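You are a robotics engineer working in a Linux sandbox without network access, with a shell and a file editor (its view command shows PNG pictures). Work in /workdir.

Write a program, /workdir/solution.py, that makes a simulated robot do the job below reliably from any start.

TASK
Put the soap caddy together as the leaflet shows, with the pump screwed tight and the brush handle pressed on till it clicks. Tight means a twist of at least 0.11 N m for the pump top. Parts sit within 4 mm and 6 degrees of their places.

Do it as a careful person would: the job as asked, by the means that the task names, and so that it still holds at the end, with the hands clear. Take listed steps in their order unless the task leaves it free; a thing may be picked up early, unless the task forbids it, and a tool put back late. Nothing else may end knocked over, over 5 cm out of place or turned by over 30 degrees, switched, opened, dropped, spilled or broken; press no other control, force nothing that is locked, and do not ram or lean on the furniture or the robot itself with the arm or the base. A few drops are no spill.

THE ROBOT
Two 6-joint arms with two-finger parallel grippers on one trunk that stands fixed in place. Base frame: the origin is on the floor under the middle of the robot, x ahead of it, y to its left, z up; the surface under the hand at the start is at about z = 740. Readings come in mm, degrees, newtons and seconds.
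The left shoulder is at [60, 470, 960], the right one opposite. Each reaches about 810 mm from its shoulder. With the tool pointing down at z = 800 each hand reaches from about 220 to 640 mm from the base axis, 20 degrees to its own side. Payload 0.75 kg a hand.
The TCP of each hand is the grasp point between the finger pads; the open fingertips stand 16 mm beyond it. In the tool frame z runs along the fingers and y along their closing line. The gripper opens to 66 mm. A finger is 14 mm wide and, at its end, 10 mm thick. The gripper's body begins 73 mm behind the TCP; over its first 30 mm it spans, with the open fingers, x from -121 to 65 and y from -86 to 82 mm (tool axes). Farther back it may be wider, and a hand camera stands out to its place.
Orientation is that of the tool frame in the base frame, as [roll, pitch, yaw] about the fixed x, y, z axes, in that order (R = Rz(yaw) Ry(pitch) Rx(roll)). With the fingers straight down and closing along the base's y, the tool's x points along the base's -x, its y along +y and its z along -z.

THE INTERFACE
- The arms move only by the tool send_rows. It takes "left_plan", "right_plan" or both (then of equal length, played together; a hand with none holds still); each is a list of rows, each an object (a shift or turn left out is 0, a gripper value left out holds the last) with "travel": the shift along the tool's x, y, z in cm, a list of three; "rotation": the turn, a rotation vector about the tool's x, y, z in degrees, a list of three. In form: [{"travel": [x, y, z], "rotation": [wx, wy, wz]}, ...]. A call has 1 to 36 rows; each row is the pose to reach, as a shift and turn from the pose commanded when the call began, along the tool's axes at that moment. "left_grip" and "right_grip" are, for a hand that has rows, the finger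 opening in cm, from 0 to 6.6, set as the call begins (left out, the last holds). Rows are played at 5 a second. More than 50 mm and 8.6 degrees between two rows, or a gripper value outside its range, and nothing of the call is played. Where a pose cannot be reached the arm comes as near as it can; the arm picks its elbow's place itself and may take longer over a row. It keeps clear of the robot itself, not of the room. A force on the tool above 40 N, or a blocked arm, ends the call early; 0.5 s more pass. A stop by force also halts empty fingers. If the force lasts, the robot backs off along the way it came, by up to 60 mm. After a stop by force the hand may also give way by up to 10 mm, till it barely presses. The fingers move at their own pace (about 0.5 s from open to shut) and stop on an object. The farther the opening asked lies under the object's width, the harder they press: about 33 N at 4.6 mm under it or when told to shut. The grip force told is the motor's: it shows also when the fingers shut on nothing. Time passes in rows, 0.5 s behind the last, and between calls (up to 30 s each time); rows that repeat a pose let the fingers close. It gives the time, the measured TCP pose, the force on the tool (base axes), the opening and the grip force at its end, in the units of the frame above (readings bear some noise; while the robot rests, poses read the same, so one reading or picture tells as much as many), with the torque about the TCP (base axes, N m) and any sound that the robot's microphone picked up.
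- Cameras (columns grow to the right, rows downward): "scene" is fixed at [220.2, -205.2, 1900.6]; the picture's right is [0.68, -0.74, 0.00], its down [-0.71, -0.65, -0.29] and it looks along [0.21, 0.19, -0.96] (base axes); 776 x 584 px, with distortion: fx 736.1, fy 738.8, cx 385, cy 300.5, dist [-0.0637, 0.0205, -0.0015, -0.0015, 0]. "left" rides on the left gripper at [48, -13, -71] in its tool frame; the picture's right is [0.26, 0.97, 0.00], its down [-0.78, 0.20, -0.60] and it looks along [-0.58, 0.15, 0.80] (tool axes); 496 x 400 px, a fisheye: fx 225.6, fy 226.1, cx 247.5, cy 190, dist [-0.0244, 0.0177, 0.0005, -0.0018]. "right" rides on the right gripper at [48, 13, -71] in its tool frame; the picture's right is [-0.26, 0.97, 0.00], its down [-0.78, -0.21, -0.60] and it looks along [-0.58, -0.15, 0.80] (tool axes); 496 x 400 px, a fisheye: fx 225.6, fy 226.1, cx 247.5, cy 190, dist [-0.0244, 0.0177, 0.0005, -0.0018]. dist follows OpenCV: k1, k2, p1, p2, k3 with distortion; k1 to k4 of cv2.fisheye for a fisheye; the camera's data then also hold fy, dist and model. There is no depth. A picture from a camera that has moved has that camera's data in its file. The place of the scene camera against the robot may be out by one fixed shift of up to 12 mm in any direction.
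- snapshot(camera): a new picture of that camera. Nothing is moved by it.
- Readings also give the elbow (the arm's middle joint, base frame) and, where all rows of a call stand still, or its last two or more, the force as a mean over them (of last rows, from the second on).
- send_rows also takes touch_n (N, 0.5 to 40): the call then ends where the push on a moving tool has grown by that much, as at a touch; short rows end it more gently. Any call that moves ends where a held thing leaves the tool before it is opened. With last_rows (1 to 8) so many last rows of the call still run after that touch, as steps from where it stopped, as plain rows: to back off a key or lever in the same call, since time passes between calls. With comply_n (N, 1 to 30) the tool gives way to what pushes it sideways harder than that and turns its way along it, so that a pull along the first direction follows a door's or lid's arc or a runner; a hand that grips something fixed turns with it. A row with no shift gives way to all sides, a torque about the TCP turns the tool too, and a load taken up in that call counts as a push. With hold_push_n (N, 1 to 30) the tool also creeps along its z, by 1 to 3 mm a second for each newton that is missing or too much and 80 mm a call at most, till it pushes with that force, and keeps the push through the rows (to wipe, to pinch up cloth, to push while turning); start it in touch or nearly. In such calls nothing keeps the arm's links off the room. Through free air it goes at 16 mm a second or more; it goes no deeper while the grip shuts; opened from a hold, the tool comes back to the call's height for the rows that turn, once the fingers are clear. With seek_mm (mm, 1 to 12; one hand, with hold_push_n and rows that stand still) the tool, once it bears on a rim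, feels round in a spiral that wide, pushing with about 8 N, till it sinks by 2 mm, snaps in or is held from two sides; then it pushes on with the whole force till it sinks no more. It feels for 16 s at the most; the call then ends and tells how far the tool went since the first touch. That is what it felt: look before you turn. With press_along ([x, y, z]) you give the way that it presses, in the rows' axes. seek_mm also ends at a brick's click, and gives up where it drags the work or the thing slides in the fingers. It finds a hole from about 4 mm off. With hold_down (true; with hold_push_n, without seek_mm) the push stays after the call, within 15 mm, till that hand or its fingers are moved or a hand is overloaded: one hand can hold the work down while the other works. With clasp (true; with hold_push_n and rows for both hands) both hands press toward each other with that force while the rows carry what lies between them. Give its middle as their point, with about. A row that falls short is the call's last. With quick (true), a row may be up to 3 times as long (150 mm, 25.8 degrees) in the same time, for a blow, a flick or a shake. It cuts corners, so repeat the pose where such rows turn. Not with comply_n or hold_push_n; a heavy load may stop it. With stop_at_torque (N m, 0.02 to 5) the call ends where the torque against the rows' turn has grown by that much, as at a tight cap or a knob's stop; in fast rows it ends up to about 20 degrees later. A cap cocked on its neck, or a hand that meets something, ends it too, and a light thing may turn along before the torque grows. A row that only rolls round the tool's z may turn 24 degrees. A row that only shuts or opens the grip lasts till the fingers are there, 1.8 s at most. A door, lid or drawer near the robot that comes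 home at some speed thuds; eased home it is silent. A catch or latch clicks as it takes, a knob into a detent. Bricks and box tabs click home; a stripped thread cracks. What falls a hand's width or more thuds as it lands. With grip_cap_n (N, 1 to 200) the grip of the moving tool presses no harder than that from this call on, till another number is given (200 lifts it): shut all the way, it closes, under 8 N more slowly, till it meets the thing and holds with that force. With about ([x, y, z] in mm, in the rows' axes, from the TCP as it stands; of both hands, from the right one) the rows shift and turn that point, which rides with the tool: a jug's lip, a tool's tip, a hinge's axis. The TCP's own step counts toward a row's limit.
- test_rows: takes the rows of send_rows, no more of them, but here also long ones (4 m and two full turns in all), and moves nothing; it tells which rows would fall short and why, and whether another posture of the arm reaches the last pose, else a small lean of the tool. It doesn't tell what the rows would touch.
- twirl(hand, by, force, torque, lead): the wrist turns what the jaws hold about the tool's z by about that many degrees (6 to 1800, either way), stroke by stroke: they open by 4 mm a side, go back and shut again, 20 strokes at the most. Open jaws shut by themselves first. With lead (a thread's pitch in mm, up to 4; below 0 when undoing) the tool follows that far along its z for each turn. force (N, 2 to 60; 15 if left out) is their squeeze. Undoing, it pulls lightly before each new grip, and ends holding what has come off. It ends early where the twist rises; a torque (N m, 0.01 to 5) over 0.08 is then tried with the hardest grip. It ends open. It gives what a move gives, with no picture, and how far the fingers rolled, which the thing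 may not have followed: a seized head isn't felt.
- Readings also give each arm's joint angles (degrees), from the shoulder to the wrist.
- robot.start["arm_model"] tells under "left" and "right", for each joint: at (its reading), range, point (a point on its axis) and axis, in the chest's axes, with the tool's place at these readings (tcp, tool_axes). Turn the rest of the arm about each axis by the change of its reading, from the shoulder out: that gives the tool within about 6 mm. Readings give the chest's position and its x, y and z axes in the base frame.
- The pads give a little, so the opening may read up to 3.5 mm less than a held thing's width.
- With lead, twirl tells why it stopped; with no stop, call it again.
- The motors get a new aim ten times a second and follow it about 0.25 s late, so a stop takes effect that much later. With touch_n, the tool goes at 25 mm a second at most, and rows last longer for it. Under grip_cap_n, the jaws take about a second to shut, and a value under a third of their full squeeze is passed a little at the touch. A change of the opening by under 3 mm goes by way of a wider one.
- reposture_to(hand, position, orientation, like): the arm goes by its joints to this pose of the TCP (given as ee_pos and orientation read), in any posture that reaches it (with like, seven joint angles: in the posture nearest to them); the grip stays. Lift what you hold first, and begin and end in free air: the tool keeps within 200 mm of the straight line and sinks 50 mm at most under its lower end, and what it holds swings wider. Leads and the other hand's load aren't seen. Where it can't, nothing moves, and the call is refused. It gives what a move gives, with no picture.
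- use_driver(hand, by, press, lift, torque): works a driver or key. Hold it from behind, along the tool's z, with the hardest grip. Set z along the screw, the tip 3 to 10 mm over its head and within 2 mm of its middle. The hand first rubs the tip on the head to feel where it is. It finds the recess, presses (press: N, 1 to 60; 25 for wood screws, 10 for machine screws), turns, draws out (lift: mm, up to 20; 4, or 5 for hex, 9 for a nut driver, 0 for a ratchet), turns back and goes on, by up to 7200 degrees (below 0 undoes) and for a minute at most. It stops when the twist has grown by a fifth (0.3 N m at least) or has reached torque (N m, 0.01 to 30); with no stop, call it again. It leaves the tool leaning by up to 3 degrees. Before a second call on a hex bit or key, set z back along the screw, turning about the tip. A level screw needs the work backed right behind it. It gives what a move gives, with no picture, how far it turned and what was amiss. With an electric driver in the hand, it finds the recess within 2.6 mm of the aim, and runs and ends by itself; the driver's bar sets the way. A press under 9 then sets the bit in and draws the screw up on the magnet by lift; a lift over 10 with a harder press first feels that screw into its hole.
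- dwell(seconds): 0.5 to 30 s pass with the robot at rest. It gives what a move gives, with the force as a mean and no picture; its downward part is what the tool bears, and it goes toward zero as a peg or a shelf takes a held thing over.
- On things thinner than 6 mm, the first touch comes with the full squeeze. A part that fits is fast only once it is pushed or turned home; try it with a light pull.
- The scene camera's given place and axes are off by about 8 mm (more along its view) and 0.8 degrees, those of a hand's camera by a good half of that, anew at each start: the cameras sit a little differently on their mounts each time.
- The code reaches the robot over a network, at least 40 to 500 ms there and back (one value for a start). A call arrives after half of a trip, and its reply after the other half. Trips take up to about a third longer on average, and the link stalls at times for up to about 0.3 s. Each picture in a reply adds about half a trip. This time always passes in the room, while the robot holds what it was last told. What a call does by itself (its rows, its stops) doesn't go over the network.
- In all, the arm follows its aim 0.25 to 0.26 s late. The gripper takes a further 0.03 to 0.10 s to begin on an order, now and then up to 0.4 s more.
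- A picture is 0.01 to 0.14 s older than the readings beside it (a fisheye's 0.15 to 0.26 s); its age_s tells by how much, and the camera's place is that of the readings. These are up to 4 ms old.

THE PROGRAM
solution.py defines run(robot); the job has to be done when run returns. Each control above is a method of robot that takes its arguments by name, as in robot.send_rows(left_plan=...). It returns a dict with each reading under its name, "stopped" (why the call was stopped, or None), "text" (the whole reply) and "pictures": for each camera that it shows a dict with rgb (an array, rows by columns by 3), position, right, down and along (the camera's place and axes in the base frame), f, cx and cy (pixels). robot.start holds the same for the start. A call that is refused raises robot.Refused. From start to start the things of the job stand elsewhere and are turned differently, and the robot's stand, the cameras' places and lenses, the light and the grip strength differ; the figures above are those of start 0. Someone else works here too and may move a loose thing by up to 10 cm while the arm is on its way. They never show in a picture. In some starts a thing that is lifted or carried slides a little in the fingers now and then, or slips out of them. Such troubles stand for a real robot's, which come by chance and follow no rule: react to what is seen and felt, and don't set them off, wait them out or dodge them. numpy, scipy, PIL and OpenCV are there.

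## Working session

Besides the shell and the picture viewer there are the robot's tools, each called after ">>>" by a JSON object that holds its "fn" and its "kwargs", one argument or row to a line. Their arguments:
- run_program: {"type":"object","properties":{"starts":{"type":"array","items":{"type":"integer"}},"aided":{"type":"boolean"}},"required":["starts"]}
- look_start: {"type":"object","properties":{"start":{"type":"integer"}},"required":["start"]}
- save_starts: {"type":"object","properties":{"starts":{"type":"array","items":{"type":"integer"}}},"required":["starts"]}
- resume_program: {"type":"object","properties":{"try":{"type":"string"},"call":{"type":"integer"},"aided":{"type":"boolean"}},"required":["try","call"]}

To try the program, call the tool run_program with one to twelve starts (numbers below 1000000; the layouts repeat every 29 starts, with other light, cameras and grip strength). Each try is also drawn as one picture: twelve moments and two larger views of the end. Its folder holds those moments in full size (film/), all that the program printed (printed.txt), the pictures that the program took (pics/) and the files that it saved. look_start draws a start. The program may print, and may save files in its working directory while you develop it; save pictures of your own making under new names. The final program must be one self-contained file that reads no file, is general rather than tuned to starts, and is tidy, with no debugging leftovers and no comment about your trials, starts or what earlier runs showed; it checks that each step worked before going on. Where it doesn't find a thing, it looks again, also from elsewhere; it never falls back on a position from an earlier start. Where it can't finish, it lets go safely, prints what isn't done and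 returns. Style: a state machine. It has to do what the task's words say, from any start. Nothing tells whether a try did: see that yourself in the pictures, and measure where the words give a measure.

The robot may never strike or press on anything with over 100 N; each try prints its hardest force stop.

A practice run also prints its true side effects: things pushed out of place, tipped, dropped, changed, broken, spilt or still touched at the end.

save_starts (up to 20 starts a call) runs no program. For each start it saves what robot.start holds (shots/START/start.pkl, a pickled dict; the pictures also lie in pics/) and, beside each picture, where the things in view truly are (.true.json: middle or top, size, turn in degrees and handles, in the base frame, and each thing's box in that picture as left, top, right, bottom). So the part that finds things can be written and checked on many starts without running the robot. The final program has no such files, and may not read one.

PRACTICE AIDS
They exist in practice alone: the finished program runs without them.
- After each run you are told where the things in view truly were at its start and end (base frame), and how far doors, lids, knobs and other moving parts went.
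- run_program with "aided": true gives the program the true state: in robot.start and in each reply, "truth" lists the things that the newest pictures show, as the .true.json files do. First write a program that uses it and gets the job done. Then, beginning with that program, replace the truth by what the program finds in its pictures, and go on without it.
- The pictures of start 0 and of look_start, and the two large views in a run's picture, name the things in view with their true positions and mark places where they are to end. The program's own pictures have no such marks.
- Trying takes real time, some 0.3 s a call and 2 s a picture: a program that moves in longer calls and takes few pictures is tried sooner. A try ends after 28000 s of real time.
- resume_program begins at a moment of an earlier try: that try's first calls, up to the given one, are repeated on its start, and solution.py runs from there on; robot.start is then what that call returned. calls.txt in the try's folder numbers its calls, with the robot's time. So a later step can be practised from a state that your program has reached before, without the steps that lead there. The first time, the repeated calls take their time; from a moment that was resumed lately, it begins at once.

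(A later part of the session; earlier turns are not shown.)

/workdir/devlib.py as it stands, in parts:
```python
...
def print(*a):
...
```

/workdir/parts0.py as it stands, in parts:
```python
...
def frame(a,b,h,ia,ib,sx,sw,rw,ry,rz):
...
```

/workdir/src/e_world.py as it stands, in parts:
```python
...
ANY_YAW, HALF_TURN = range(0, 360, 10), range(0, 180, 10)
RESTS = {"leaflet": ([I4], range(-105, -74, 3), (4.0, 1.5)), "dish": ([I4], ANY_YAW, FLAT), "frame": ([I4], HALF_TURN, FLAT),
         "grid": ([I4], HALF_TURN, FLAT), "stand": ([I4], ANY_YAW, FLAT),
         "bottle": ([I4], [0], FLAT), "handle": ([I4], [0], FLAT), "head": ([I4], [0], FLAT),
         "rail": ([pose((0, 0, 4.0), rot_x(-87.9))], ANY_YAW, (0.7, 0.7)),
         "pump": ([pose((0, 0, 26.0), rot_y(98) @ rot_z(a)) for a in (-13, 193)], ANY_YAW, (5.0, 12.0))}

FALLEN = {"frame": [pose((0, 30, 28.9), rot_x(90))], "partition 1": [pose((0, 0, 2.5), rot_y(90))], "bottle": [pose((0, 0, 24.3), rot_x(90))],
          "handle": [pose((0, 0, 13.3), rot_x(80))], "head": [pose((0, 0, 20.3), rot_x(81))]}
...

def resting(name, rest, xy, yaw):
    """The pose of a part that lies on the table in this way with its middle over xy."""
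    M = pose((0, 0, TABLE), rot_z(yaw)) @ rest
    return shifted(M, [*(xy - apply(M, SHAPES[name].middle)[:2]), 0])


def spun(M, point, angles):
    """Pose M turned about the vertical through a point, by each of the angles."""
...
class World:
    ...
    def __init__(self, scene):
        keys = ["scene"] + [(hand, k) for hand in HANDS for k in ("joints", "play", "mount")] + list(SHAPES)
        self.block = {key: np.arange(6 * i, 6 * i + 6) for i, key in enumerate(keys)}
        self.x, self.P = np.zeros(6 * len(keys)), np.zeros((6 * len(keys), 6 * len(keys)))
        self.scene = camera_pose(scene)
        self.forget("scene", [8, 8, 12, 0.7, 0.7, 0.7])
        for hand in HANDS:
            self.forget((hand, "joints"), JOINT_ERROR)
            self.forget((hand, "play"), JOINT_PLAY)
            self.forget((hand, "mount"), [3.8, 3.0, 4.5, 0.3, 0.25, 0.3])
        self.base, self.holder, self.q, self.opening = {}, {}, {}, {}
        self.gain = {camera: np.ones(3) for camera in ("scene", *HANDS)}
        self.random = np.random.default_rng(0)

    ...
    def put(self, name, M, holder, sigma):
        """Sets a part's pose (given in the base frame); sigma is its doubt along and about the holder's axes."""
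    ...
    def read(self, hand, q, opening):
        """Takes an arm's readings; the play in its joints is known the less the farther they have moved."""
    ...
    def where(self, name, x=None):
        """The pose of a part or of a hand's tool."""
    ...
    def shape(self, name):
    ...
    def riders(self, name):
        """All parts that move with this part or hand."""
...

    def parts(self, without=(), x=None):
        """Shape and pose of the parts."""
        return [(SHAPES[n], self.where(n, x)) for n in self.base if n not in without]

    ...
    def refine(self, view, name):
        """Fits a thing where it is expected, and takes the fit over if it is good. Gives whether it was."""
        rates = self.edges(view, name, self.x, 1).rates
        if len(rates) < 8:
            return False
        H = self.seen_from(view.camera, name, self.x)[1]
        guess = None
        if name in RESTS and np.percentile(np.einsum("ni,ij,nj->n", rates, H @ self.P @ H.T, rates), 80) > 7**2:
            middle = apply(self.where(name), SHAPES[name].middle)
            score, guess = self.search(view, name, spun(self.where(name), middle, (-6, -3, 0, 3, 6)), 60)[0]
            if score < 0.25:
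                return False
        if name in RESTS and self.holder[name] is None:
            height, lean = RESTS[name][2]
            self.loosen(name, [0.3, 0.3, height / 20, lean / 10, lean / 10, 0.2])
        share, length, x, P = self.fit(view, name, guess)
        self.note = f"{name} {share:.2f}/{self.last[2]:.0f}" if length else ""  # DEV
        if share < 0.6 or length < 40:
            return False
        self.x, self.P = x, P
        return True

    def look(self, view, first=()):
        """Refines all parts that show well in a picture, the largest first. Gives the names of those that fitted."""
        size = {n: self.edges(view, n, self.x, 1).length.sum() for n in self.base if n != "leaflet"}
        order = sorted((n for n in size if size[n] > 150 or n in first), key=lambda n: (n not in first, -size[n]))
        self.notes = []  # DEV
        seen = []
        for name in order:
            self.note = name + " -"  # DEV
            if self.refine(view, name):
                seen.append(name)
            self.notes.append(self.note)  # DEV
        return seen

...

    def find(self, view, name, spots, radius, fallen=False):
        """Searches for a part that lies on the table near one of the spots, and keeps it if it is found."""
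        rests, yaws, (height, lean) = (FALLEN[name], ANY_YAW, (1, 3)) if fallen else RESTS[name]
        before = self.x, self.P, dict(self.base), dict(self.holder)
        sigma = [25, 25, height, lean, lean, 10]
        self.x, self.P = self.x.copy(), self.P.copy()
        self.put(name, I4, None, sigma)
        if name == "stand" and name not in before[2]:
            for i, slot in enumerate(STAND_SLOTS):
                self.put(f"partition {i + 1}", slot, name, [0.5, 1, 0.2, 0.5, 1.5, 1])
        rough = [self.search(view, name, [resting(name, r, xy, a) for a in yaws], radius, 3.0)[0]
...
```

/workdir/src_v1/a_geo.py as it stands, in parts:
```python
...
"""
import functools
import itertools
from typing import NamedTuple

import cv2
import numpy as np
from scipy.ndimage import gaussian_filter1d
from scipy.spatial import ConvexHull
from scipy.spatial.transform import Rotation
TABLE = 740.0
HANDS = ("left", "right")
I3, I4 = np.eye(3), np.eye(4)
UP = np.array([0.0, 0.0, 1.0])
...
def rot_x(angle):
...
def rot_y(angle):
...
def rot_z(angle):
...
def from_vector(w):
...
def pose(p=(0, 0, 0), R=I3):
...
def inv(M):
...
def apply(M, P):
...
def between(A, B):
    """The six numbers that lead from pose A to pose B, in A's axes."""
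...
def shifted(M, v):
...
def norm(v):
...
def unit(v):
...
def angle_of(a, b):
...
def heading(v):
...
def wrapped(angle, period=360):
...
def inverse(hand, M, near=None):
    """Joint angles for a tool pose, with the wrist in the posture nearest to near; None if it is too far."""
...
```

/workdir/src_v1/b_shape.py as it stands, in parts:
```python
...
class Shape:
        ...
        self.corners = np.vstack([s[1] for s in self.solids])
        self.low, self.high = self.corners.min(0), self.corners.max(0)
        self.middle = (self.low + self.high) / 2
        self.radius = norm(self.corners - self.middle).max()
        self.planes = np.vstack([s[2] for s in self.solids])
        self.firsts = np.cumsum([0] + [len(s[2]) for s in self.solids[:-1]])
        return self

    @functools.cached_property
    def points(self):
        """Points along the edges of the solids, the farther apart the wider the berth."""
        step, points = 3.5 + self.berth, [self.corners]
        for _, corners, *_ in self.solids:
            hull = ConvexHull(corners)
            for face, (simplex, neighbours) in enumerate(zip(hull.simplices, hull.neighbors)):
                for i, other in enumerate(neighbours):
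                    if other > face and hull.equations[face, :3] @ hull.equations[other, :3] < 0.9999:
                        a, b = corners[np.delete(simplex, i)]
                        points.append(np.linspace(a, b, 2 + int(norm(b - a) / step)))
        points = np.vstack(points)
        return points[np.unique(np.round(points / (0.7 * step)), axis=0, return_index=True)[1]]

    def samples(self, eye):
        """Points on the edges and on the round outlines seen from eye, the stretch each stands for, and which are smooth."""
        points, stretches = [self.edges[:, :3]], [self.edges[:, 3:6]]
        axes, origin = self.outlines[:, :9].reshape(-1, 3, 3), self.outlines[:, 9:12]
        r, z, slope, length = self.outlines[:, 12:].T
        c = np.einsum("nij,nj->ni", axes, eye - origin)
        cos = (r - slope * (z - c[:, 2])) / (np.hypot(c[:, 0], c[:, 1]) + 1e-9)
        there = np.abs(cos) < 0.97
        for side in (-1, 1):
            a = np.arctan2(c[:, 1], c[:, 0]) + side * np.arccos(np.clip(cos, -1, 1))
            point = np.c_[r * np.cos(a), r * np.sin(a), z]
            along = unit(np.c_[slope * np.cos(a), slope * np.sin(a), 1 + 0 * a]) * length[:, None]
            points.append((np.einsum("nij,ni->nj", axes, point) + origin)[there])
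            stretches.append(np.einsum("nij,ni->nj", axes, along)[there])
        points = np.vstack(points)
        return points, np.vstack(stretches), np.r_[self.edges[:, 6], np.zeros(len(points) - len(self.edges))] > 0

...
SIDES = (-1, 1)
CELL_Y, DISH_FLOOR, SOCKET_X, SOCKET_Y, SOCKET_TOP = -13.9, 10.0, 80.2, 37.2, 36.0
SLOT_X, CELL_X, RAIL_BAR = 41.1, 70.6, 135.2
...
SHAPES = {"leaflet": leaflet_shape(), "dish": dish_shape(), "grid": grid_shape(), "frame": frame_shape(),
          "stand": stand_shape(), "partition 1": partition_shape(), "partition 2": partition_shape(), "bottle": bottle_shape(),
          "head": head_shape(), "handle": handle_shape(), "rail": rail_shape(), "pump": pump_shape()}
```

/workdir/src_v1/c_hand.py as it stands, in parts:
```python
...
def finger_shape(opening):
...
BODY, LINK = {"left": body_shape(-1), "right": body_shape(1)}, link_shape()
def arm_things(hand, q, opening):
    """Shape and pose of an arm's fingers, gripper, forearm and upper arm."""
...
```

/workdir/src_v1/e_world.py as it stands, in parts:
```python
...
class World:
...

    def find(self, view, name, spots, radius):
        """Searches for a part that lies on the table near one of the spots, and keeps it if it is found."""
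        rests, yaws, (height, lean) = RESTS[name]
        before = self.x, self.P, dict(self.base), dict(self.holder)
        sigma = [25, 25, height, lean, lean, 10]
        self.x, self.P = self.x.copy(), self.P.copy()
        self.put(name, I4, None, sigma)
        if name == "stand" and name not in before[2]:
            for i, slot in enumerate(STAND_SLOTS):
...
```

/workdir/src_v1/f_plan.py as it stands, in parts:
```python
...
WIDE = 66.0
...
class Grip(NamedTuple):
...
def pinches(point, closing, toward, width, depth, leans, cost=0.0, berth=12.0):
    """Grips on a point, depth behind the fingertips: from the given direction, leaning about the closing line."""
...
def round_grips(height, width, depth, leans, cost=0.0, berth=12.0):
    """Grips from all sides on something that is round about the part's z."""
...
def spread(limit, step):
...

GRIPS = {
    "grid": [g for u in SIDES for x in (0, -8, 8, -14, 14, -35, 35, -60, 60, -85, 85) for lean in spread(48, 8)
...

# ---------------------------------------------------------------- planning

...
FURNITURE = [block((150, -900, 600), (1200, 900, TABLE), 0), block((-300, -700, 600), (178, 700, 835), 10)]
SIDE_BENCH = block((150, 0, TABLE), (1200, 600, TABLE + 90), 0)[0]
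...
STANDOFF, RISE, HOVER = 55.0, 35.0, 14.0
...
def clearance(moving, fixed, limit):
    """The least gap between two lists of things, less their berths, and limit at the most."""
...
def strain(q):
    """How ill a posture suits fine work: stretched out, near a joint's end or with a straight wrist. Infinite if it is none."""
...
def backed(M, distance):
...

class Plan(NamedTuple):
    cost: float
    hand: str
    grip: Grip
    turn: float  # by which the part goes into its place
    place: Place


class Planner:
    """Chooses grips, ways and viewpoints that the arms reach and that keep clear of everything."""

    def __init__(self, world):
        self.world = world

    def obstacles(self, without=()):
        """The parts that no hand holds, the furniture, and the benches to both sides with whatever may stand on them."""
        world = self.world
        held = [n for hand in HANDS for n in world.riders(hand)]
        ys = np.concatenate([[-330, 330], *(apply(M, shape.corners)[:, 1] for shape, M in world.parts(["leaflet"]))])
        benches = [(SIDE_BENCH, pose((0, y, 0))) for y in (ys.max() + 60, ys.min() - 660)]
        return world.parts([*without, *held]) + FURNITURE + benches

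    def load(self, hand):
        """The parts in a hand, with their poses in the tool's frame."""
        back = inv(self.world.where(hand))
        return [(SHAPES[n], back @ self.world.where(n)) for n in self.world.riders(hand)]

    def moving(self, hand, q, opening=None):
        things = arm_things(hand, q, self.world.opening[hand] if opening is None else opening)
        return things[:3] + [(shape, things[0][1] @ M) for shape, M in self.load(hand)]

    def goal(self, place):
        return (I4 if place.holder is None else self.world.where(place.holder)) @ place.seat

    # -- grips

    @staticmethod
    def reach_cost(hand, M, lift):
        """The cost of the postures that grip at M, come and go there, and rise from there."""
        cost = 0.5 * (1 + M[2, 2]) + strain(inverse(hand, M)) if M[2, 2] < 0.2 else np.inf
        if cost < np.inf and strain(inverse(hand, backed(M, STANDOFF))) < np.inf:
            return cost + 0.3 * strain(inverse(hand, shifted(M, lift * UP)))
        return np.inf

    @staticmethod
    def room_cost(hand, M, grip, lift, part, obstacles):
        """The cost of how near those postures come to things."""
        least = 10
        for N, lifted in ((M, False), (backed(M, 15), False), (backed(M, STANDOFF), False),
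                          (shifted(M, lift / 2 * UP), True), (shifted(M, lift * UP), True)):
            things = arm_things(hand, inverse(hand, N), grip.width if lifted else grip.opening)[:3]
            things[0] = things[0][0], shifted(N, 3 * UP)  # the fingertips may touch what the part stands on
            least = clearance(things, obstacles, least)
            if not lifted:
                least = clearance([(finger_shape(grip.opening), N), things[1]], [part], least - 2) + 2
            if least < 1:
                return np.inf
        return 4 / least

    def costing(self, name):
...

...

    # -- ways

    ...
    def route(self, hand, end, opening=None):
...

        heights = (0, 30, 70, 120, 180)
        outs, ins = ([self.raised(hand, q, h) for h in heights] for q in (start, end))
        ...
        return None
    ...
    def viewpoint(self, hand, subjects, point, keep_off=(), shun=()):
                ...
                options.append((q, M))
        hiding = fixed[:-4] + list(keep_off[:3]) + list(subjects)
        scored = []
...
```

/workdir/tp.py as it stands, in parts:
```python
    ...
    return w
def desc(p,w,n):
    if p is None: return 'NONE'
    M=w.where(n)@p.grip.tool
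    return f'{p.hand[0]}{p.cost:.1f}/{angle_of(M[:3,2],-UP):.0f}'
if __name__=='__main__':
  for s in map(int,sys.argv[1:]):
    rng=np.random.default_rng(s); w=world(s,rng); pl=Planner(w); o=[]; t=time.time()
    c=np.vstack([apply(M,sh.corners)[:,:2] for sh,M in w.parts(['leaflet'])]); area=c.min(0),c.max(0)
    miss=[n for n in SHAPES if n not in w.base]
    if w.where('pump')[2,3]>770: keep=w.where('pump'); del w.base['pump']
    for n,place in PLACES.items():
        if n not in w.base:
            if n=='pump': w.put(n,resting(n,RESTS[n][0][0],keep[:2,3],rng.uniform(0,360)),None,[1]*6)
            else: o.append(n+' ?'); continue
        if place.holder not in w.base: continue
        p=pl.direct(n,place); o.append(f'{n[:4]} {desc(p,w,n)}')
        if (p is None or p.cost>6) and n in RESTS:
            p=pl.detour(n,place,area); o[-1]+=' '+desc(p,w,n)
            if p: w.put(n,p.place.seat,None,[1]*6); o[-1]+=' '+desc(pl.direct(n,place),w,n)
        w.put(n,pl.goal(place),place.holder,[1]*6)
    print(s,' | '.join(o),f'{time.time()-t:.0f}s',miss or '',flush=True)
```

```bash
cd /workdir && rm -rf src_v1 && cp -r src src_v1 && python - <<'E'
import re
p='src/a_geo.py'; s=open(p).read()
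s=s.replace("import functools\nimport itertools\n","import functools\nimport heapq\nimport itertools\n").replace("from scipy.ndimage import gaussian_filter1d\n","from scipy.ndimage import gaussian_filter\n")
open(p,'w').write(s)

p='src/b_shape.py'; s=open(p).read()
s=s.replace('''    def samples(self, eye):''','''    @functools.cached_property
    def skin(self):
        """Points just under the surface, each followed by its material."""
        random, points = np.random.default_rng(0), []
        hulls = [ConvexHull(s[1]) for s in self.solids]
        total = sum(hull.area**0.7 for hull in hulls)
        for (material, corners, *_), hull in zip(self.solids, hulls):
            faces = corners[hull.simplices]
            area = norm(np.cross(faces[:, 1] - faces[:, 0], faces[:, 2] - faces[:, 0]))
            k = random.choice(len(faces), int(240 * hull.area**0.7 / total), p=area / area.sum())
            on = np.einsum("nk,nkj->nj", random.dirichlet([0.6] * 3, len(k)), faces[k])
            points.append(np.c_[on - hull.equations[k, :3], np.full(len(k), material)])
        return np.vstack(points)

    def samples(self, eye):''')
open(p,'w').write(s)

p='src/f_plan.py'; s=open(p).read()
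a=s.index('GRIPS = {'); b=s.index('# ---------------------------------------------------------------- planning')
s=s[:a]+'''def plate_grips(point, closing, toward, width, cost):
    """Grips across a plate, with the fingertips level with its back, on which the point lies."""
    return [g for u in SIDES for lean in spread(48, 8)
            for g in pinches(point - toward * (1.2 + 0.06 * abs(lean)), u * closing, toward, width, 0, [lean], cost)]


STEEP, SIDEWAYS = spread(60, 10), [u * a for u in SIDES for a in range(75, 181, 15)]
GRIPS = {
    "grid": [g for x in (0, -8, 8, -14, 14, -35, 35, -60, 60, -85, 85) for g in plate_grips(x * X, Y, -UP, 57.8, abs(x) / 30)]
            + [g for u, v, x in itertools.product(SIDES, SIDES, (-60, -20, 20, 60))
               for g in pinches(np.array([x, 18 * v, 4]), u * UP, -v * Y, 8, 6, spread(45, 15), 1 + abs(x) / 30)],
    "frame": [g for u in SIDES for x in (0, -25, 25, -55, 55, -80, 80) for skew, z, depth in ((0, 42, 12), (-9, 50, 6), (9, 50, 6))
              for g in pinches(np.array([x, 0, z]), u * rot_x(skew) @ Y, rot_x(skew) @ -UP, 57.8, depth, spread(56, 8),
                               (x / 40) ** 2 + abs(skew) / 4)]
             + [g for u, v, x in itertools.product(SIDES, SIDES, (0, -40, 40, -75, 75))
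                for g in pinches(np.array([x, 27 * v, 30]), u * UP, -v * Y, 60, 12, spread(45, 15), 1 + (x / 50) ** 2)],
    "partition 1": [g for u in SIDES for y in (0, -14, 14) for skew in (0, -7, 7) for z, cost in ((52, 0), (62, 0.7), (70, 1.5))
                    for g in pinches(np.array([0, y, z]), u * rot_y(skew) @ X, rot_y(skew) @ -UP, 5, 8, spread(70, 10),
                                     cost + abs(y) / 20 + abs(skew) / 3, 14)]
                   + [g for u, v, z in itertools.product(SIDES, SIDES, (15, 37, 59))
                      for g in pinches(np.array([0, 17 * v, z]), u * X, -v * Y, 5, 8, spread(45, 15), 1, 14)]
                   + [g for v in SIDES for z in (10, 22, 37, 52, 66) for g in plate_grips(np.array([2.5 * v, 0, z]), Y, v * X, 51, 1 + abs(z - 37) / 30)],
    "bottle": round_grips(73, 48.6, 8, STEEP) + round_grips(103, 21.6, 6, STEEP, 1.0, 16) + round_grips(40, 48.6, 10, SIDEWAYS, 0.5),
    "head": round_grips(36.5, 9.2, 5, spread(25, 5), 0.0, 10) + round_grips(25.5, 47.7, 6, [*spread(60, 15), *SIDEWAYS], 1.0),
    "handle": round_grips(42, 39.6, 12, STEEP) + round_grips(43, 39.6, 7, [*STEEP, *SIDEWAYS], 0.7) + round_grips(9, 27, 7, SIDEWAYS, 1.0),
    "pump": round_grips(66, 29.5, 10, spread(140, 10)),
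    "rail": [g for x in (0, -22, 22, -44, 44) for a in range(0, 360, 10) for skew in (0, -20, 20, -35, 35)
             for g in pinches(np.array([x, 0, RAIL_BAR]), rot_x(a) @ Y, rot_x(a) @ -UP, 18, 7, [skew], abs(x) / 40 + abs(skew) / 30)],
}
GRIPS["partition 2"] = GRIPS["partition 1"]


class Place(NamedTuple):
    holder: object  # the part that takes it, or None for a pose in the base frame
    seat: np.ndarray  # its pose there
    gates: tuple = ()  # the heights over the seat at which it meets its guides
    turns: tuple = (0,)  # the turns about its own z that make no difference
    play: float = 0.0  # how far it can shift in its guides
    push: float = 5.0  # the newtons that take it home

    @property
    def entry(self):
        return max(self.gates, default=0)

    def turned(self, angle):
        return self._replace(seat=self.seat @ pose(R=rot_z(angle)))


ROUND, TWO_WAYS = tuple(range(0, 360, 15)), (0, 180)
PLACES = {"grid": Place("dish", pose((0, CELL_Y, DISH_FLOOR)), (17,), TWO_WAYS, 1.3),
          "frame": Place("dish", pose((0, CELL_Y, DISH_FLOOR + 8)), (9,), TWO_WAYS, 1.3),
          "partition 1": Place("frame", pose((-SLOT_X, 0, 0)), (60,), TWO_WAYS, 0.8),
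          "partition 2": Place("frame", pose((SLOT_X, 0, 0)), (60,), TWO_WAYS, 0.8),
          "bottle": Place("frame", pose((-CELL_X, 0, 0)), (74,), ROUND, 2.6),
          "pump": Place("bottle", pose((0, 0, 47.5)), (62.5, 5.5), ROUND, 0.8),
          "head": Place("frame", pose((CELL_X, 0, 0)), (60,), ROUND, 3.0),
          "handle": Place("head", pose((0, 0, 30.1)), (12,), ROUND, 0.3, 25),
          "rail": Place("dish", pose((0, SOCKET_Y, DISH_FLOOR)), (26,), TWO_WAYS, 0.8, 12)}


'''+s[b:]
a=s.index('class Plan(NamedTuple):'); b=s.index('    # -- ways')
s=s[:a]+'''class Planner:
    """Chooses ways and viewpoints that the arms reach and that keep clear of everything."""

    def __init__(self, world):
        self.world = world
        self.area = np.array([[250.0, -330], [600, 330]])

    def loose(self, without=()):
        """The parts that no hand holds."""
        return self.world.parts([*without, *(n for hand in HANDS for n in self.world.riders(hand))])

    def obstacles(self, without=()):
        """Those parts, the furniture, and the benches to both sides with whatever may stand on them."""
        sides = max(self.area[1, 1], 330) + 60, min(self.area[0, 1], -330) - 660
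        return self.loose(without) + FURNITURE + [(SIDE_BENCH, pose((0, y, 0))) for y in sides]

    def load(self, hand):
        """The parts in a hand, with their poses in the tool's frame."""
        back = inv(self.world.where(hand))
        return [(SHAPES[n], back @ self.world.where(n)) for n in self.world.riders(hand)]

    def moving(self, hand, q, opening=None):
        things = arm_things(hand, q, self.world.opening[hand] if opening is None else opening)
        return things[:3] + [(shape, things[0][1] @ M) for shape, M in self.load(hand)]

    def goal(self, place):
        """The pose of a place; if its holder isn't in its own place yet, the pose that it will have."""
        holder = place.holder
        if holder in PLACES and self.world.holder[holder] != PLACES[holder].holder:
            return self.goal(PLACES[holder]) @ place.seat
        return (I4 if holder is None else self.world.where(holder)) @ place.seat

    def miss(self, name):
        """How a part lies against its place, turned as near as may be: shift and turn."""
        place = PLACES[name]
        D = inv(self.goal(place)) @ self.world.where(name)
        yaw = heading(D[:3, 0])
        return between(I4, D @ pose(R=rot_z(-yaw if place.turns == ROUND else wrapped(yaw, 180) - yaw)))

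    def seated(self, name):
        miss = self.miss(name)
        return norm(miss[:2]) < PLACES[name].play + 3 and -12 < miss[2] < 3 and norm(miss[3:]) < 5

    def rise(self, name):
        """How far a part has to go straight up to be clear of the others."""
        M, others = self.world.where(name), self.loose([name] + self.world.riders(name))
        return next((h for h in np.arange(RISE, 120, 10) if clearance([(SHAPES[name], shifted(M, h * UP))], others, 6) >= 6), RISE)

'''+s[b:]
s=s.replace("hiding = fixed[:-4] + list","hiding = self.loose() + list")
s=s.replace("heights = (0, 30, 70, 120, 180)","heights = (70, 120, 180) if self.world.lost else (0, 30, 70, 120, 180)")
s+='''

class Leg(NamedTuple):
    """A move of a part in one grip. With a grip of no width the part is dragged."""

    cost: float
    hand: str
    grip: Grip
    place: Place
    then: object = None  # the leg of the other hand, which takes the part over in the air


class Moves:
    """Finds the cheapest way to bring a part to its place: in one grip, from hand to hand, or by a spot on the table."""

    def __init__(self, planner, name, failed):
        """failed are legs that led to trouble; grips like theirs cost more."""
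        world = planner.world
        self.planner, self.world, self.name, self.shape, self.failed = planner, world, name, SHAPES[name], failed
        self.others, self.obstacles = (things([name] + world.riders(name)) for things in (planner.loose, planner.obstacles))
        self.source, self.memo = Place(None, world.where(name), (planner.rise(name) - HOVER,)), {}
        self.ends = [Place(None, planner.goal(PLACES[name].turned(a)), PLACES[name].gates, (a,)) for a in PLACES[name].turns]
        self.holder = world.holder[name] if world.holder[name] in HANDS else None
        self.all = self.legs(GRIPS[name])
        self.first = self.all
        if self.holder:
            width = world.opening[self.holder]
            grip = Grip(inv(self.source.seat) @ world.where(self.holder), width, min(WIDE, width + 12), 0)
            self.first = [Leg(0, self.holder, grip, self.source)]

    def legs(self, grips):
        return [Leg(g.cost + self.shyness(hand, g), hand, g, self.source) for hand in HANDS for g in grips]

    def shyness(self, hand, grip):
        return 1.5 * sum(leg.hand == hand and np.abs((leg.grip.tool - grip.tool) * [50, 50, 50, 1]).max() < 15 for leg in self.failed)

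    # -- costs

    def remembered(self, function, leg, place):
        if place is self.source and self.holder:
            return 0.0
        M, lift = place.seat @ leg.grip.tool, max(RISE, place.entry + HOVER)
        key = function.__name__, leg.hand, lift, leg.grip.width, (np.round(M[:3] * [50, 50, 50, 1]) + 0.0).tobytes()
        if key not in self.memo:
            self.memo[key] = function(leg, M, lift, place)
        return self.memo[key]

    def reach(self, leg, place):
        """The cost of the postures that grip the part at a place, come and go there, and rise from there."""
        def reach(leg, M, lift, _):
            cost = 0.5 * (1 + M[2, 2]) + strain(inverse(leg.hand, M)) if M[2, 2] < 0.2 else np.inf
            if cost < np.inf and strain(inverse(leg.hand, backed(M, STANDOFF))) < np.inf:
                return cost + 0.3 * strain(inverse(leg.hand, shifted(M, (lift + 6) * UP)))
            return np.inf

        return self.remembered(reach, leg, place)

    def room(self, leg, place):
        """The cost of how near those postures come to things."""
        def room(leg, M, lift, place):
            least, grip = 10, leg.grip
            for N, lifted in ((M, False), (backed(M, 15), False), (backed(M, STANDOFF), False),
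                              (shifted(M, lift / 2 * UP), True), (shifted(M, lift * UP), True)):
                q = inverse(leg.hand, N)
                if q is None:
                    return np.inf
                things = arm_things(leg.hand, q, grip.width if lifted else grip.opening)[:3]
                things[0] = things[0][0], shifted(N, 3 * UP)  # the fingertips may touch what the part stands on
                least = clearance(things, self.obstacles, least)
                if not lifted and not (leg.hand == self.holder and leg.grip is self.first[0].grip):
                    least = clearance([(finger_shape(grip.opening), N), things[1]], [(self.shape, place.seat)], least - 2) + 2
                if least < 1:
                    return np.inf
            return 4 / least - 0.4

        return self.remembered(room, leg, place)

    def ranked(self, legs, *also):
        """The legs that can be done, the cheapest first, with the costs at their places and at those other places."""
        heap = [(leg.cost + sum(self.reach(leg, p) for p in (*also, leg.place)), i, False) for i, leg in enumerate(legs)]
        heapq.heapify(heap)
        while heap and heap[0][0] < np.inf:
            cost, i, whole = heapq.heappop(heap)
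            if whole:
                yield legs[i]._replace(cost=cost)
                continue
            for place in (*also, legs[i].place):
                cost += self.room(legs[i], place) if cost < np.inf else 0
            heapq.heappush(heap, (cost, i, True))

    def cheapest(self, legs, count):
        """For each hand the cheapest so many of the legs that differ in their grips."""
        found = {}
        for hand in HANDS:
            goal = len(found) + count
            for leg in self.ranked([leg for leg in legs if leg.hand == hand]):
                found.setdefault((hand, id(leg.grip)), leg)
                if len(found) == goal:
                    break
        return list(found.values())

    def to_ends(self, legs):
        return [leg._replace(place=end) for leg in legs for end in self.ends]

    def true_end(self, leg):
        return leg._replace(place=PLACES[self.name].turned(*leg.place.turns))

    # -- ways

    def direct(self):
        legs = [leg for leg in self.first if self.reach(leg, self.source) < np.inf]
        if self.holder:
            legs = [leg._replace(cost=2 * self.shyness(leg.hand, leg.grip)) for leg in legs]
        leg = next(self.ranked(self.to_ends(legs), self.source), None)
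        return leg and self.true_end(leg)

    def handover(self):
        """The first leg of a way from hand to hand, at the cost of both."""
        takes = self.cheapest(self.first, 120)
        gives = self.cheapest(self.to_ends([leg for leg in self.all if leg.grip.tool[2, 2] < 0.2 and leg.hand != self.holder]), 120)
        if not takes or not gives:
            return None
        A, B = (np.array([leg.grip.tool for leg in legs]) for legs in (takes, gives))
        apart = (A[:, :3, 2] @ B[:, :3, 2].T < 0.45) & (norm((A @ [0, 0, 8, 1])[:, None] - B @ [0, 0, 8, 1]) > 17)
        pairs = sorted((takes[i].cost + gives[j].cost, i, j) for i, j in zip(*np.nonzero(apart)) if takes[i].hand != gives[j].hand)
        fitting = []
        for cost, i, j in pairs[:1500]:
            a, b = ([(shape, backed(leg.grip.tool, d)) for d in (0, 25) for shape in (finger_shape(leg.grip.opening), BODY[leg.hand])]
                    for leg in (takes[i], gives[j]))
            gap = clearance(a[:2], b[:2], 15)
            gap = min(clearance(a[:2], b[2:], gap), clearance(a[2:], b[:2], gap)) if gap > 5 else gap
            if gap > 5:
                fitting.append((cost + 15 / gap - 1, takes[i], gives[j]))
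            if len(fitting) == 25:
                break
        meetings = [(cost + extra + self.reach(a, spot) + self.reach(b, spot), a, b, spot)
                    for cost, a, b in sorted(fitting, key=lambda f: f[0])[:10] for extra, spot in self.meeting_spots(a, b)]
        best = None
        for cost, a, b, spot in sorted(meetings, key=lambda m: m[0])[:300]:
            if cost < (best.cost if best else np.inf) and clearance([(self.shape, spot.seat)], self.obstacles, 25) >= 25:
                cost += 3 * (self.room(a, spot) + self.room(b, spot))
                if cost < (best.cost if best else np.inf):
                    best = Leg(cost, a.hand, a.grip, spot, self.true_end(b))
        return best

    def meeting_spots(self, a, b):
        """Places low over the table where two grips come from their arms' own sides, each with the cost of its height."""
        left, right = (leg.grip.tool[:3, 2] for leg in sorted((a, b), key=lambda leg: leg.hand))
        across, ahead = unit(right - left), unit(right + left + 1e-3)
        ahead = unit(ahead - across * (ahead @ across))
        random, low, high = self.world.random, *self.planner.area
        for _ in range(100):
            R = from_vector(random.normal(0, 18, 3)) @ rot_y(random.uniform(110, 190)) @ np.array([np.cross(across, ahead), across, ahead])
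            middle = random.uniform((low[0] + 70, -120, TABLE + 50), (low[0] + 260, 120, TABLE + 220))
            yield (middle[2] - TABLE - 50) / 120, Place(None, pose(middle - R @ self.shape.middle, R))

    def by_table(self, takes, rest, seats):
        """The cheapest of the takes with a seat on the table as its end, at the cost of both legs."""
        gives = self.cheapest(self.to_ends(self.from_above(self.all, rest)), 25)
        ways = []
        for seat in itertools.islice(seats, 300 if takes and gives else 0):
            spot = Place(None, seat)
            ways.append((sum(min(leg.cost + self.reach(leg, spot) for leg in legs) for legs in (takes, gives)), spot))
        best = None
        for cost, spot in sorted(ways, key=lambda w: w[0])[:25]:
            if cost < (best.cost if best else np.inf):
                first, second = (next(self.ranked([leg._replace(place=spot) for leg in legs]), None) for legs in (takes, gives))
                if first and second and (not best or first.cost + second.cost < best.cost):
                    best = first._replace(cost=first.cost + second.cost)
        return best

    @staticmethod
    def from_above(legs, rest):
        """The legs whose grips suit a part that lies on the table in that way."""
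        return [leg for leg in legs if (rest @ leg.grip.tool)[2, 2] < -0.4
                and apply(rest @ leg.grip.tool, finger_shape(leg.grip.opening).corners)[:, 2].min() > -2]

    def within(self, seat, gap):
        corners = apply(seat, self.shape.corners)[:, :2]
        return (corners > self.planner.area[0]).all() and (corners < self.planner.area[1]).all() \\
            and clearance([(self.shape, seat)], self.others, gap) >= gap

    def detour(self):
        """A leg that sets the part down on a free spot."""
        if self.name not in RESTS:
            return None
        random = self.world.random
        rest = max(RESTS[self.name][0], key=lambda r: r[2, :3] @ self.source.seat[2, :3])
        seats = (resting(self.name, rest, random.uniform(*self.planner.area), random.uniform(0, 360)) for _ in range(4000))
        return self.by_table(self.cheapest(self.from_above(self.first, rest), 25), rest, (s for s in seats if self.within(s, 25)))

    def drag(self):
        """A leg that slides a flat part over the table, with the fingertips on top of it."""
        M, random = self.source.seat, self.world.random
        corners, middle = apply(M, self.shape.corners), apply(M, self.shape.middle)
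        if self.holder or corners[:, 2].max() > TABLE + 11:
            return None
        top = corners[np.argsort(corners[:, 2])[-4:]]
        points = [top.mean(0) + f * (corner - top.mean(0)) for corner in top for f in (0.2, 0.5, 0.7)]
        grips = [g._replace(tool=inv(M) @ g.tool) for point, a, lean in itertools.product(points, range(0, 360, 20), (-60, -45, -30, 30, 45, 60))
                 for g in pinches(point + 7.3 * abs(np.sin(np.radians(lean))) * UP, rot_z(a) @ Y, -UP, 0, 0, [lean], 0, 4)]

        def seats():
            for shift, turn in zip(random.uniform(-120, 120, (1500, 2)), random.uniform(-50, 50, 1500)):
                way = [shifted(*spun(M, middle, [f * turn]), [*(f * shift), 0]) for f in (1, 0.7, 0.4, 0.15)]
                if all(self.within(N, gap) for N, gap in zip(way, (15, 10, 6, 2))):
                    yield way[0]

        return self.by_table(self.cheapest(self.legs(grips), 25), shifted(M, -np.r_[M[:2, 3], TABLE]), seats())

    def best(self, toll):
        """The first leg of the cheapest way, or None; a second leg costs toll more."""
        best = self.direct()
        for way, extra in ((self.detour, toll), (self.handover, toll), (self.drag, toll + 4)):
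            if not best or best.cost > extra + 1.5:
                leg = way()
                if leg and (not best or leg.cost + extra < best.cost):
                    best = leg._replace(cost=leg.cost + extra)
        return best
'''
open(p,'w').write(s)

p='src/e_world.py'; s=open(p).read()
s=s.replace('''        self.base, self.holder, self.q, self.opening = {}, {}, {}, {}
''','''        self.base, self.holder, self.q, self.opening, self.lost = {}, {}, {}, {}, []
''')
s=s.replace('''        """Shape and pose of the parts."""
        return [(SHAPES[n], self.where(n, x)) for n in self.base if n not in without]''','''        """Shape and pose of the parts."""
        return [(SHAPES[n], self.where(n, x)) for n in self.known() if n not in without]''')
s=s.replace('''    def parts(self, without=(), x=None):''','''    def known(self):
        """The parts that aren't lost."""
        gone = self.lost + [n for name in self.lost for n in self.riders(name)]
        return [n for n in self.base if n not in gone]

    def parts(self, without=(), x=None):''')
s=s.replace('for n in self.base if n != "leaflet"}','for n in self.known() if n != "leaflet"}')
a=s.index('FALLEN = {'); b=s.index('def resting(')
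s=s[:a]+s[b:]
s=s.replace("radius, fallen=False):","radius):").replace("(FALLEN[name], ANY_YAW, (1, 3)) if fallen else RESTS[name]","RESTS[name]")
open(p,'w').write(s)

p='tp.py'; s=open(p).read()
s=s[:s.index("def desc(")]+'''def desc(p,w,n):
    if p is None: return 'NONE'
    M=w.where(n)@p.grip.tool
    return ('H' if p.then else 'D' if p.grip.width==0 else 'T' if p.place.holder is None else '')+f'{p.hand[0]}{p.cost:.1f}/{angle_of(M[:3,2],-UP):.0f}'
def setup(s):
    rng=np.random.default_rng(s); w=world(s,rng); pl=Planner(w)
    c=np.vstack([apply(M,sh.corners)[:,:2] for sh,M in w.parts(['leaflet'])]); pl.area=np.array([c.min(0),c.max(0)]); return rng,w,pl
if __name__=='__main__':
  for s in map(int,sys.argv[1:]):
    rng,w,pl=setup(s); o=[]; t=time.time()
    miss=[n for n in SHAPES if n not in w.base]
    if w.where('pump')[2,3]>770: keep=w.where('pump'); del w.base['pump']
    for n,place in PLACES.items():
        if n not in w.base:
            if n=='pump': w.put(n,resting(n,RESTS[n][0][0],keep[:2,3],rng.uniform(0,360)),None,[1]*6)
            else: o.append(n+' ?'); continue
        if place.holder not in w.base: continue
        p=Moves(pl,n,[]).best(3); o.append(f'{n[:4]} {desc(p,w,n)}')
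        if p and not p.then and p.place.holder is None: w.put(n,p.place.seat,None,[1]*6); o[-1]+=' '+desc(Moves(pl,n,[]).best(5),w,n)
        w.put(n,pl.goal(place),place.holder,[1]*6)
    print(s,' | '.join(o),f'{time.time()-t:.0f}s',miss or '',flush=True)
'''
open(p,'w').write(s)
E
export OMP_NUM_THREADS=1 OPENBLAS_NUM_THREADS=1; (python tp.py 6 13 19 2 > v/tp_a.txt 2>&1 & python tp.py 20 22 7 10 > v/tp_b.txt 2>&1; wait); sort -n v/tp_a.txt v/tp_b.txt
```

```text
2 grid l1.5/8 | fram l0.6/0 | part l9.5/50 | part r4.2/42 | bott l1.5/40 | pump NONE | head r2.3/0 | hand l1.6/20 | rail l4.3/8 25s 
6 grid Dl12.8/30 l1.8/16 | fram l0.7/8 | part r3.9/42 | part r1.3/30 | bott l1.2/30 | pump l1.5/28 | head r3.2/5 | hand r5.2/50 | rail l4.4/8 35s 
7 grid l1.7/16 | fram l0.7/16 | part r8.3/41 | part r1.9/40 | bott l0.9/20 | pump r2.0/8 | head r2.2/0 | hand l1.6/30 | rail l4.5/8 28s 
10 grid Hr12.0/32 | fram l0.6/8 | part r0.5/20 | part r0.3/10 | bott r0.5/10 | pump Tl5.2/32 l0.9/18 | head r2.2/0 | hand r0.9/0 | rail l4.4/8 46s 
13 grid r1.7/16 | fram l1.2/24 | part r0.3/10 | part r0.2/0 | bott r0.3/0 | pump r3.3/15 | head r2.2/0 | hand r0.9/0 | rail Hl7.9/2 24s 
19 grid l1.3/8 | fram l0.6/8 | part Hr14.0/50 | part r2.8/50 | bott l0.9/20 | pump l2.0/38 | head r2.4/0 | hand r1.3/20 | rail l4.5/8 26s 
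20 grid Dl13.6/30 l2.6/24 | fram l0.7/0 | part r3.1/50 | part r1.9/40 | bott r1.4/40 | pump r1.1/18 | head r2.2/0 | hand r1.0/0 | rail l4.6/8 45s 
22 grid l2.9/24 | fram l0.6/0 | part r0.3/10 | part r0.2/0 | bott r0.5/10 | pump l1.3/28 | head r2.2/0 | hand r0.9/0 | rail Hl8.2/2 27s 
```

```bash
cd /workdir && export OMP_NUM_THREADS=1 OPENBLAS_NUM_THREADS=1 && cat > t.py <<'E'
from tp import *
def upto(s,name):
    rng,w,pl=setup(s)
    if name!='pump' and w.where('pump')[2,3]>770: del w.base['pump']
    for n,place in PLACES.items():
        if n==name: break
        if n in w.base: w.put(n,pl.goal(place),place.holder,[1]*6)
    return w,pl
def show(l,M): return f'{l.hand[0]} {l.cost:.1f} g{l.grip.cost:.1f} w{l.grip.width} at{l.grip.tool[:3,3]} z{l.grip.tool[:3,2]} world z{(M@l.grip.tool)[:3,2]}'
if __name__=='__main__':
  for s,n in((2,'partition 1'),(7,'partition 1'),(19,'partition 1'),(10,'grid'),(22,'rail')):
    w,pl=upto(s,n); m=Moves(pl,n,[]); print(s,n,w.where(n)[:3,3],heading(w.where(n)[:3,0]),'goal',m.ends[0].seat[:3,3])
    t=time.time(); tk=m.cheapest(m.first,120); gv=m.cheapest(m.to_ends([l for l in m.all if l.grip.tool[2,2]<.2]),120); print(' ',len(tk),len(gv),time.time()-t)
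    for h in HANDS:
        for l in [l for l in tk if l.hand==h][:2]: print('   take',show(l,m.source.seat))
        for l in [l for l in gv if l.hand==h][:1]: print('   give',show(l,l.place.seat))
    t=time.time(); p=m.handover(); print(time.time()-t)
    if p: print('  H',show(p,p.place.seat),p.place.seat[:3,3],'\n    ',show(p.then,p.place.seat),[m.reach(l,p.place) for l in(p,p.then)],[m.room(l,p.place) for l in(p,p.then)])
E
python t.py
```

```text
2 partition 1 [629.98 -19.01 748.  ] -108.0 goal [373.73 126.16 758.  ]
  23 132 4.1413328647613525
   take l 4.1 g1.0 w5 at[  0.   -24.36  63.25] z[ 0.    0.87 -0.5 ] world z[ 0.82 -0.27 -0.5 ]
   take l 4.7 g1.4 w5 at[  0.   -21.36  66.25] z[ 0.    0.87 -0.5 ] world z[ 0.82 -0.27 -0.5 ]
   give l 0.1 g0.0 w5 at[ 0.   0.  60.5] z[ 0.  0. -1.] world z[ 0.  0. -1.]
   take r 6.4 g2.0 w51 at[14.61  0.   74.74] z[-0.85  0.   -0.53] world z[ 0.26  0.81 -0.53]
   give r 3.0 g1.5 w51 at[12.62  0.   64.26] z[-0.67  0.   -0.74] world z[ 0.06  0.67 -0.74]
0.4688844680786133
7 partition 1 [623.13 -54.91 748.  ] -89.0 goal [378.82 111.34 758.  ]
  120 146 5.351668119430542
   give l 0.1 g0.0 w5 at[ 0.   0.  60.5] z[ 0.  0. -1.] world z[ 0.  0. -1.]
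   take r 1.8 g0.7 w5 at[  0.   -20.51  57.46] z[ 0.    0.77 -0.64] world z[ 0.77  0.01 -0.64]
   take r 1.8 g1.0 w5 at[  0.   -23.01  65.01] z[ 0.    0.71 -0.71] world z[ 0.71  0.01 -0.71]
   give r 3.1 g1.5 w51 at[12.62  0.   64.26] z[-0.67  0.   -0.74] world z[ 0.01  0.67 -0.74]
2.2205522060394287
  H r 6.4 g1.0 w5 at[  0.   -24.36  41.25] z[ 0.    0.87 -0.5 ] world z[ 0.66  0.69 -0.29] [460.71  19.93 874.23] 
     l 0.9 g0.7 w5 at[ 0.    4.25 69.36] z[ 0.   -0.5  -0.87] world z[ 0.32 -0.61 -0.73] [np.float64(0.4460097419721656), np.float64(0.41450641272098643)] [np.float64(0.044444444446052556), np.float64(0.044444444446052556)]
19 partition 1 [618.62 -28.97 748.  ] -93.0 goal [352.82 137.34 758.  ]
  17 128 4.074537038803101
   give l 0.1 g0.0 w5 at[ 0.   0.  60.5] z[ 0.  0. -1.] world z[ 0.  0. -1.]
   take r 5.9 g3.7 w5 at[  0.67 -20.51  67.42] z[-0.08  0.77 -0.64] world z[ 0.77  0.04 -0.64]
   take r 5.9 g3.7 w5 at[  0.67 -20.51  67.42] z[-0.08  0.77 -0.64] world z[ 0.77  0.04 -0.64]
   give r 3.0 g1.5 w51 at[12.62  0.   64.26] z[-0.67  0.   -0.74] world z[ 0.01  0.67 -0.74]
1.960357666015625
  H r 11.0 g3.7 w5 at[  0.67 -20.51  67.42] z[-0.08  0.77 -0.64] world z[ 0.63  0.4  -0.67] [562.5   32.05 773.47] 
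     l 2.3 g0.7 w5 at[ 0.   16.91 59.99] z[ 0.   -0.34 -0.94] world z[ 0.1  -0.62 -0.78] [np.float64(0.3820954210113145), np.float64(0.4156590326514835)] [np.float64(0.1603874625990892), np.float64(0.04444444444625956)]
10 grid [566. -36. 740.] 168.0 goal [343.1  -39.24 750.  ]
  15 144 3.116326093673706
   take l 4.8 g2.8 w57.8 at[93.74  0.   17.11] z[-0.53  0.   -0.85] world z[ 0.52 -0.11 -0.85]
   take l 5.4 g2.0 w57.8 at[68.74  0.   17.11] z[-0.53  0.   -0.85] world z[ 0.52 -0.11 -0.85]
   give l 0.5 g0.0 w57.8 at[ 2.3   0.   18.02] z[-0.14  0.   -0.99] world z[ 0.   -0.14 -0.99]
   take r 5.2 g2.8 w57.8 at[93.74  0.   17.11] z[-0.53  0.   -0.85] world z[ 0.52 -0.11 -0.85]
   take r 5.3 g2.8 w57.8 at[91.71  0.   17.71] z[-0.41  0.   -0.91] world z[ 0.4  -0.08 -0.91]
   give r 0.3 g0.0 w57.8 at[ 0.   0.  17.7] z[ 0.  0. -1.] world z[ 0.  0. -1.]
4.968122243881226
  H l 9.0 g2.8 w57.8 at[93.74  0.   17.11] z[-0.53  0.   -0.85] world z[ 0.09 -0.43 -0.9 ] [437.36  17.61 840.77] 
     r 1.2 g0.0 w57.8 at[-8.74  0.   17.11] z[ 0.53  0.   -0.85] world z[ 0.12  0.62 -0.78] [np.float64(0.32756388125838387), np.float64(0.5280992782993744)] [np.float64(0.27909132201308395), np.float64(0.27781959667546396)]
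22 rail [309.38 200.17 744.  ] -62.0 goal [346.19 -14.65 750.  ]
  25 240 7.1182861328125
   take l 0.7 g0.0 w18 at[  0.   -9.5 135.2] z[ 0.  1. -0.] world z[ 0.03  0.02 -1.  ]
   take l 1.2 g0.6 w18 at[ 22.   -9.5 135.2] z[ 0.  1. -0.] world z[ 0.03  0.02 -1.  ]
   give l 0.1 g0.0 w18 at[  0.    -1.65 144.56] z[ 0.    0.17 -0.98] world z[ 0.17 -0.   -0.98]
   give r 0.1 g0.0 w18 at[  0.    0.  144.7] z[ 0.  0. -1.] world z[ 0.  0. -1.]
3.016822576522827
  H l 5.2 g1.1 w18 at[ 44.   -9.5 135.2] z[ 0.  1. -0.] world z[ 0.44 -0.64 -0.64] [502.1   17.8  831.44] 
     r 0.2 g0.0 w18 at[  0.     3.25 144.13] z[ 0.   -0.34 -0.94] world z[-0.22  0.86 -0.47] [np.float64(0.4172064101480079), np.float64(1.4029343275652901)] [np.float64(0.10000000001420373), np.float64(0.10235991840728709)]
```

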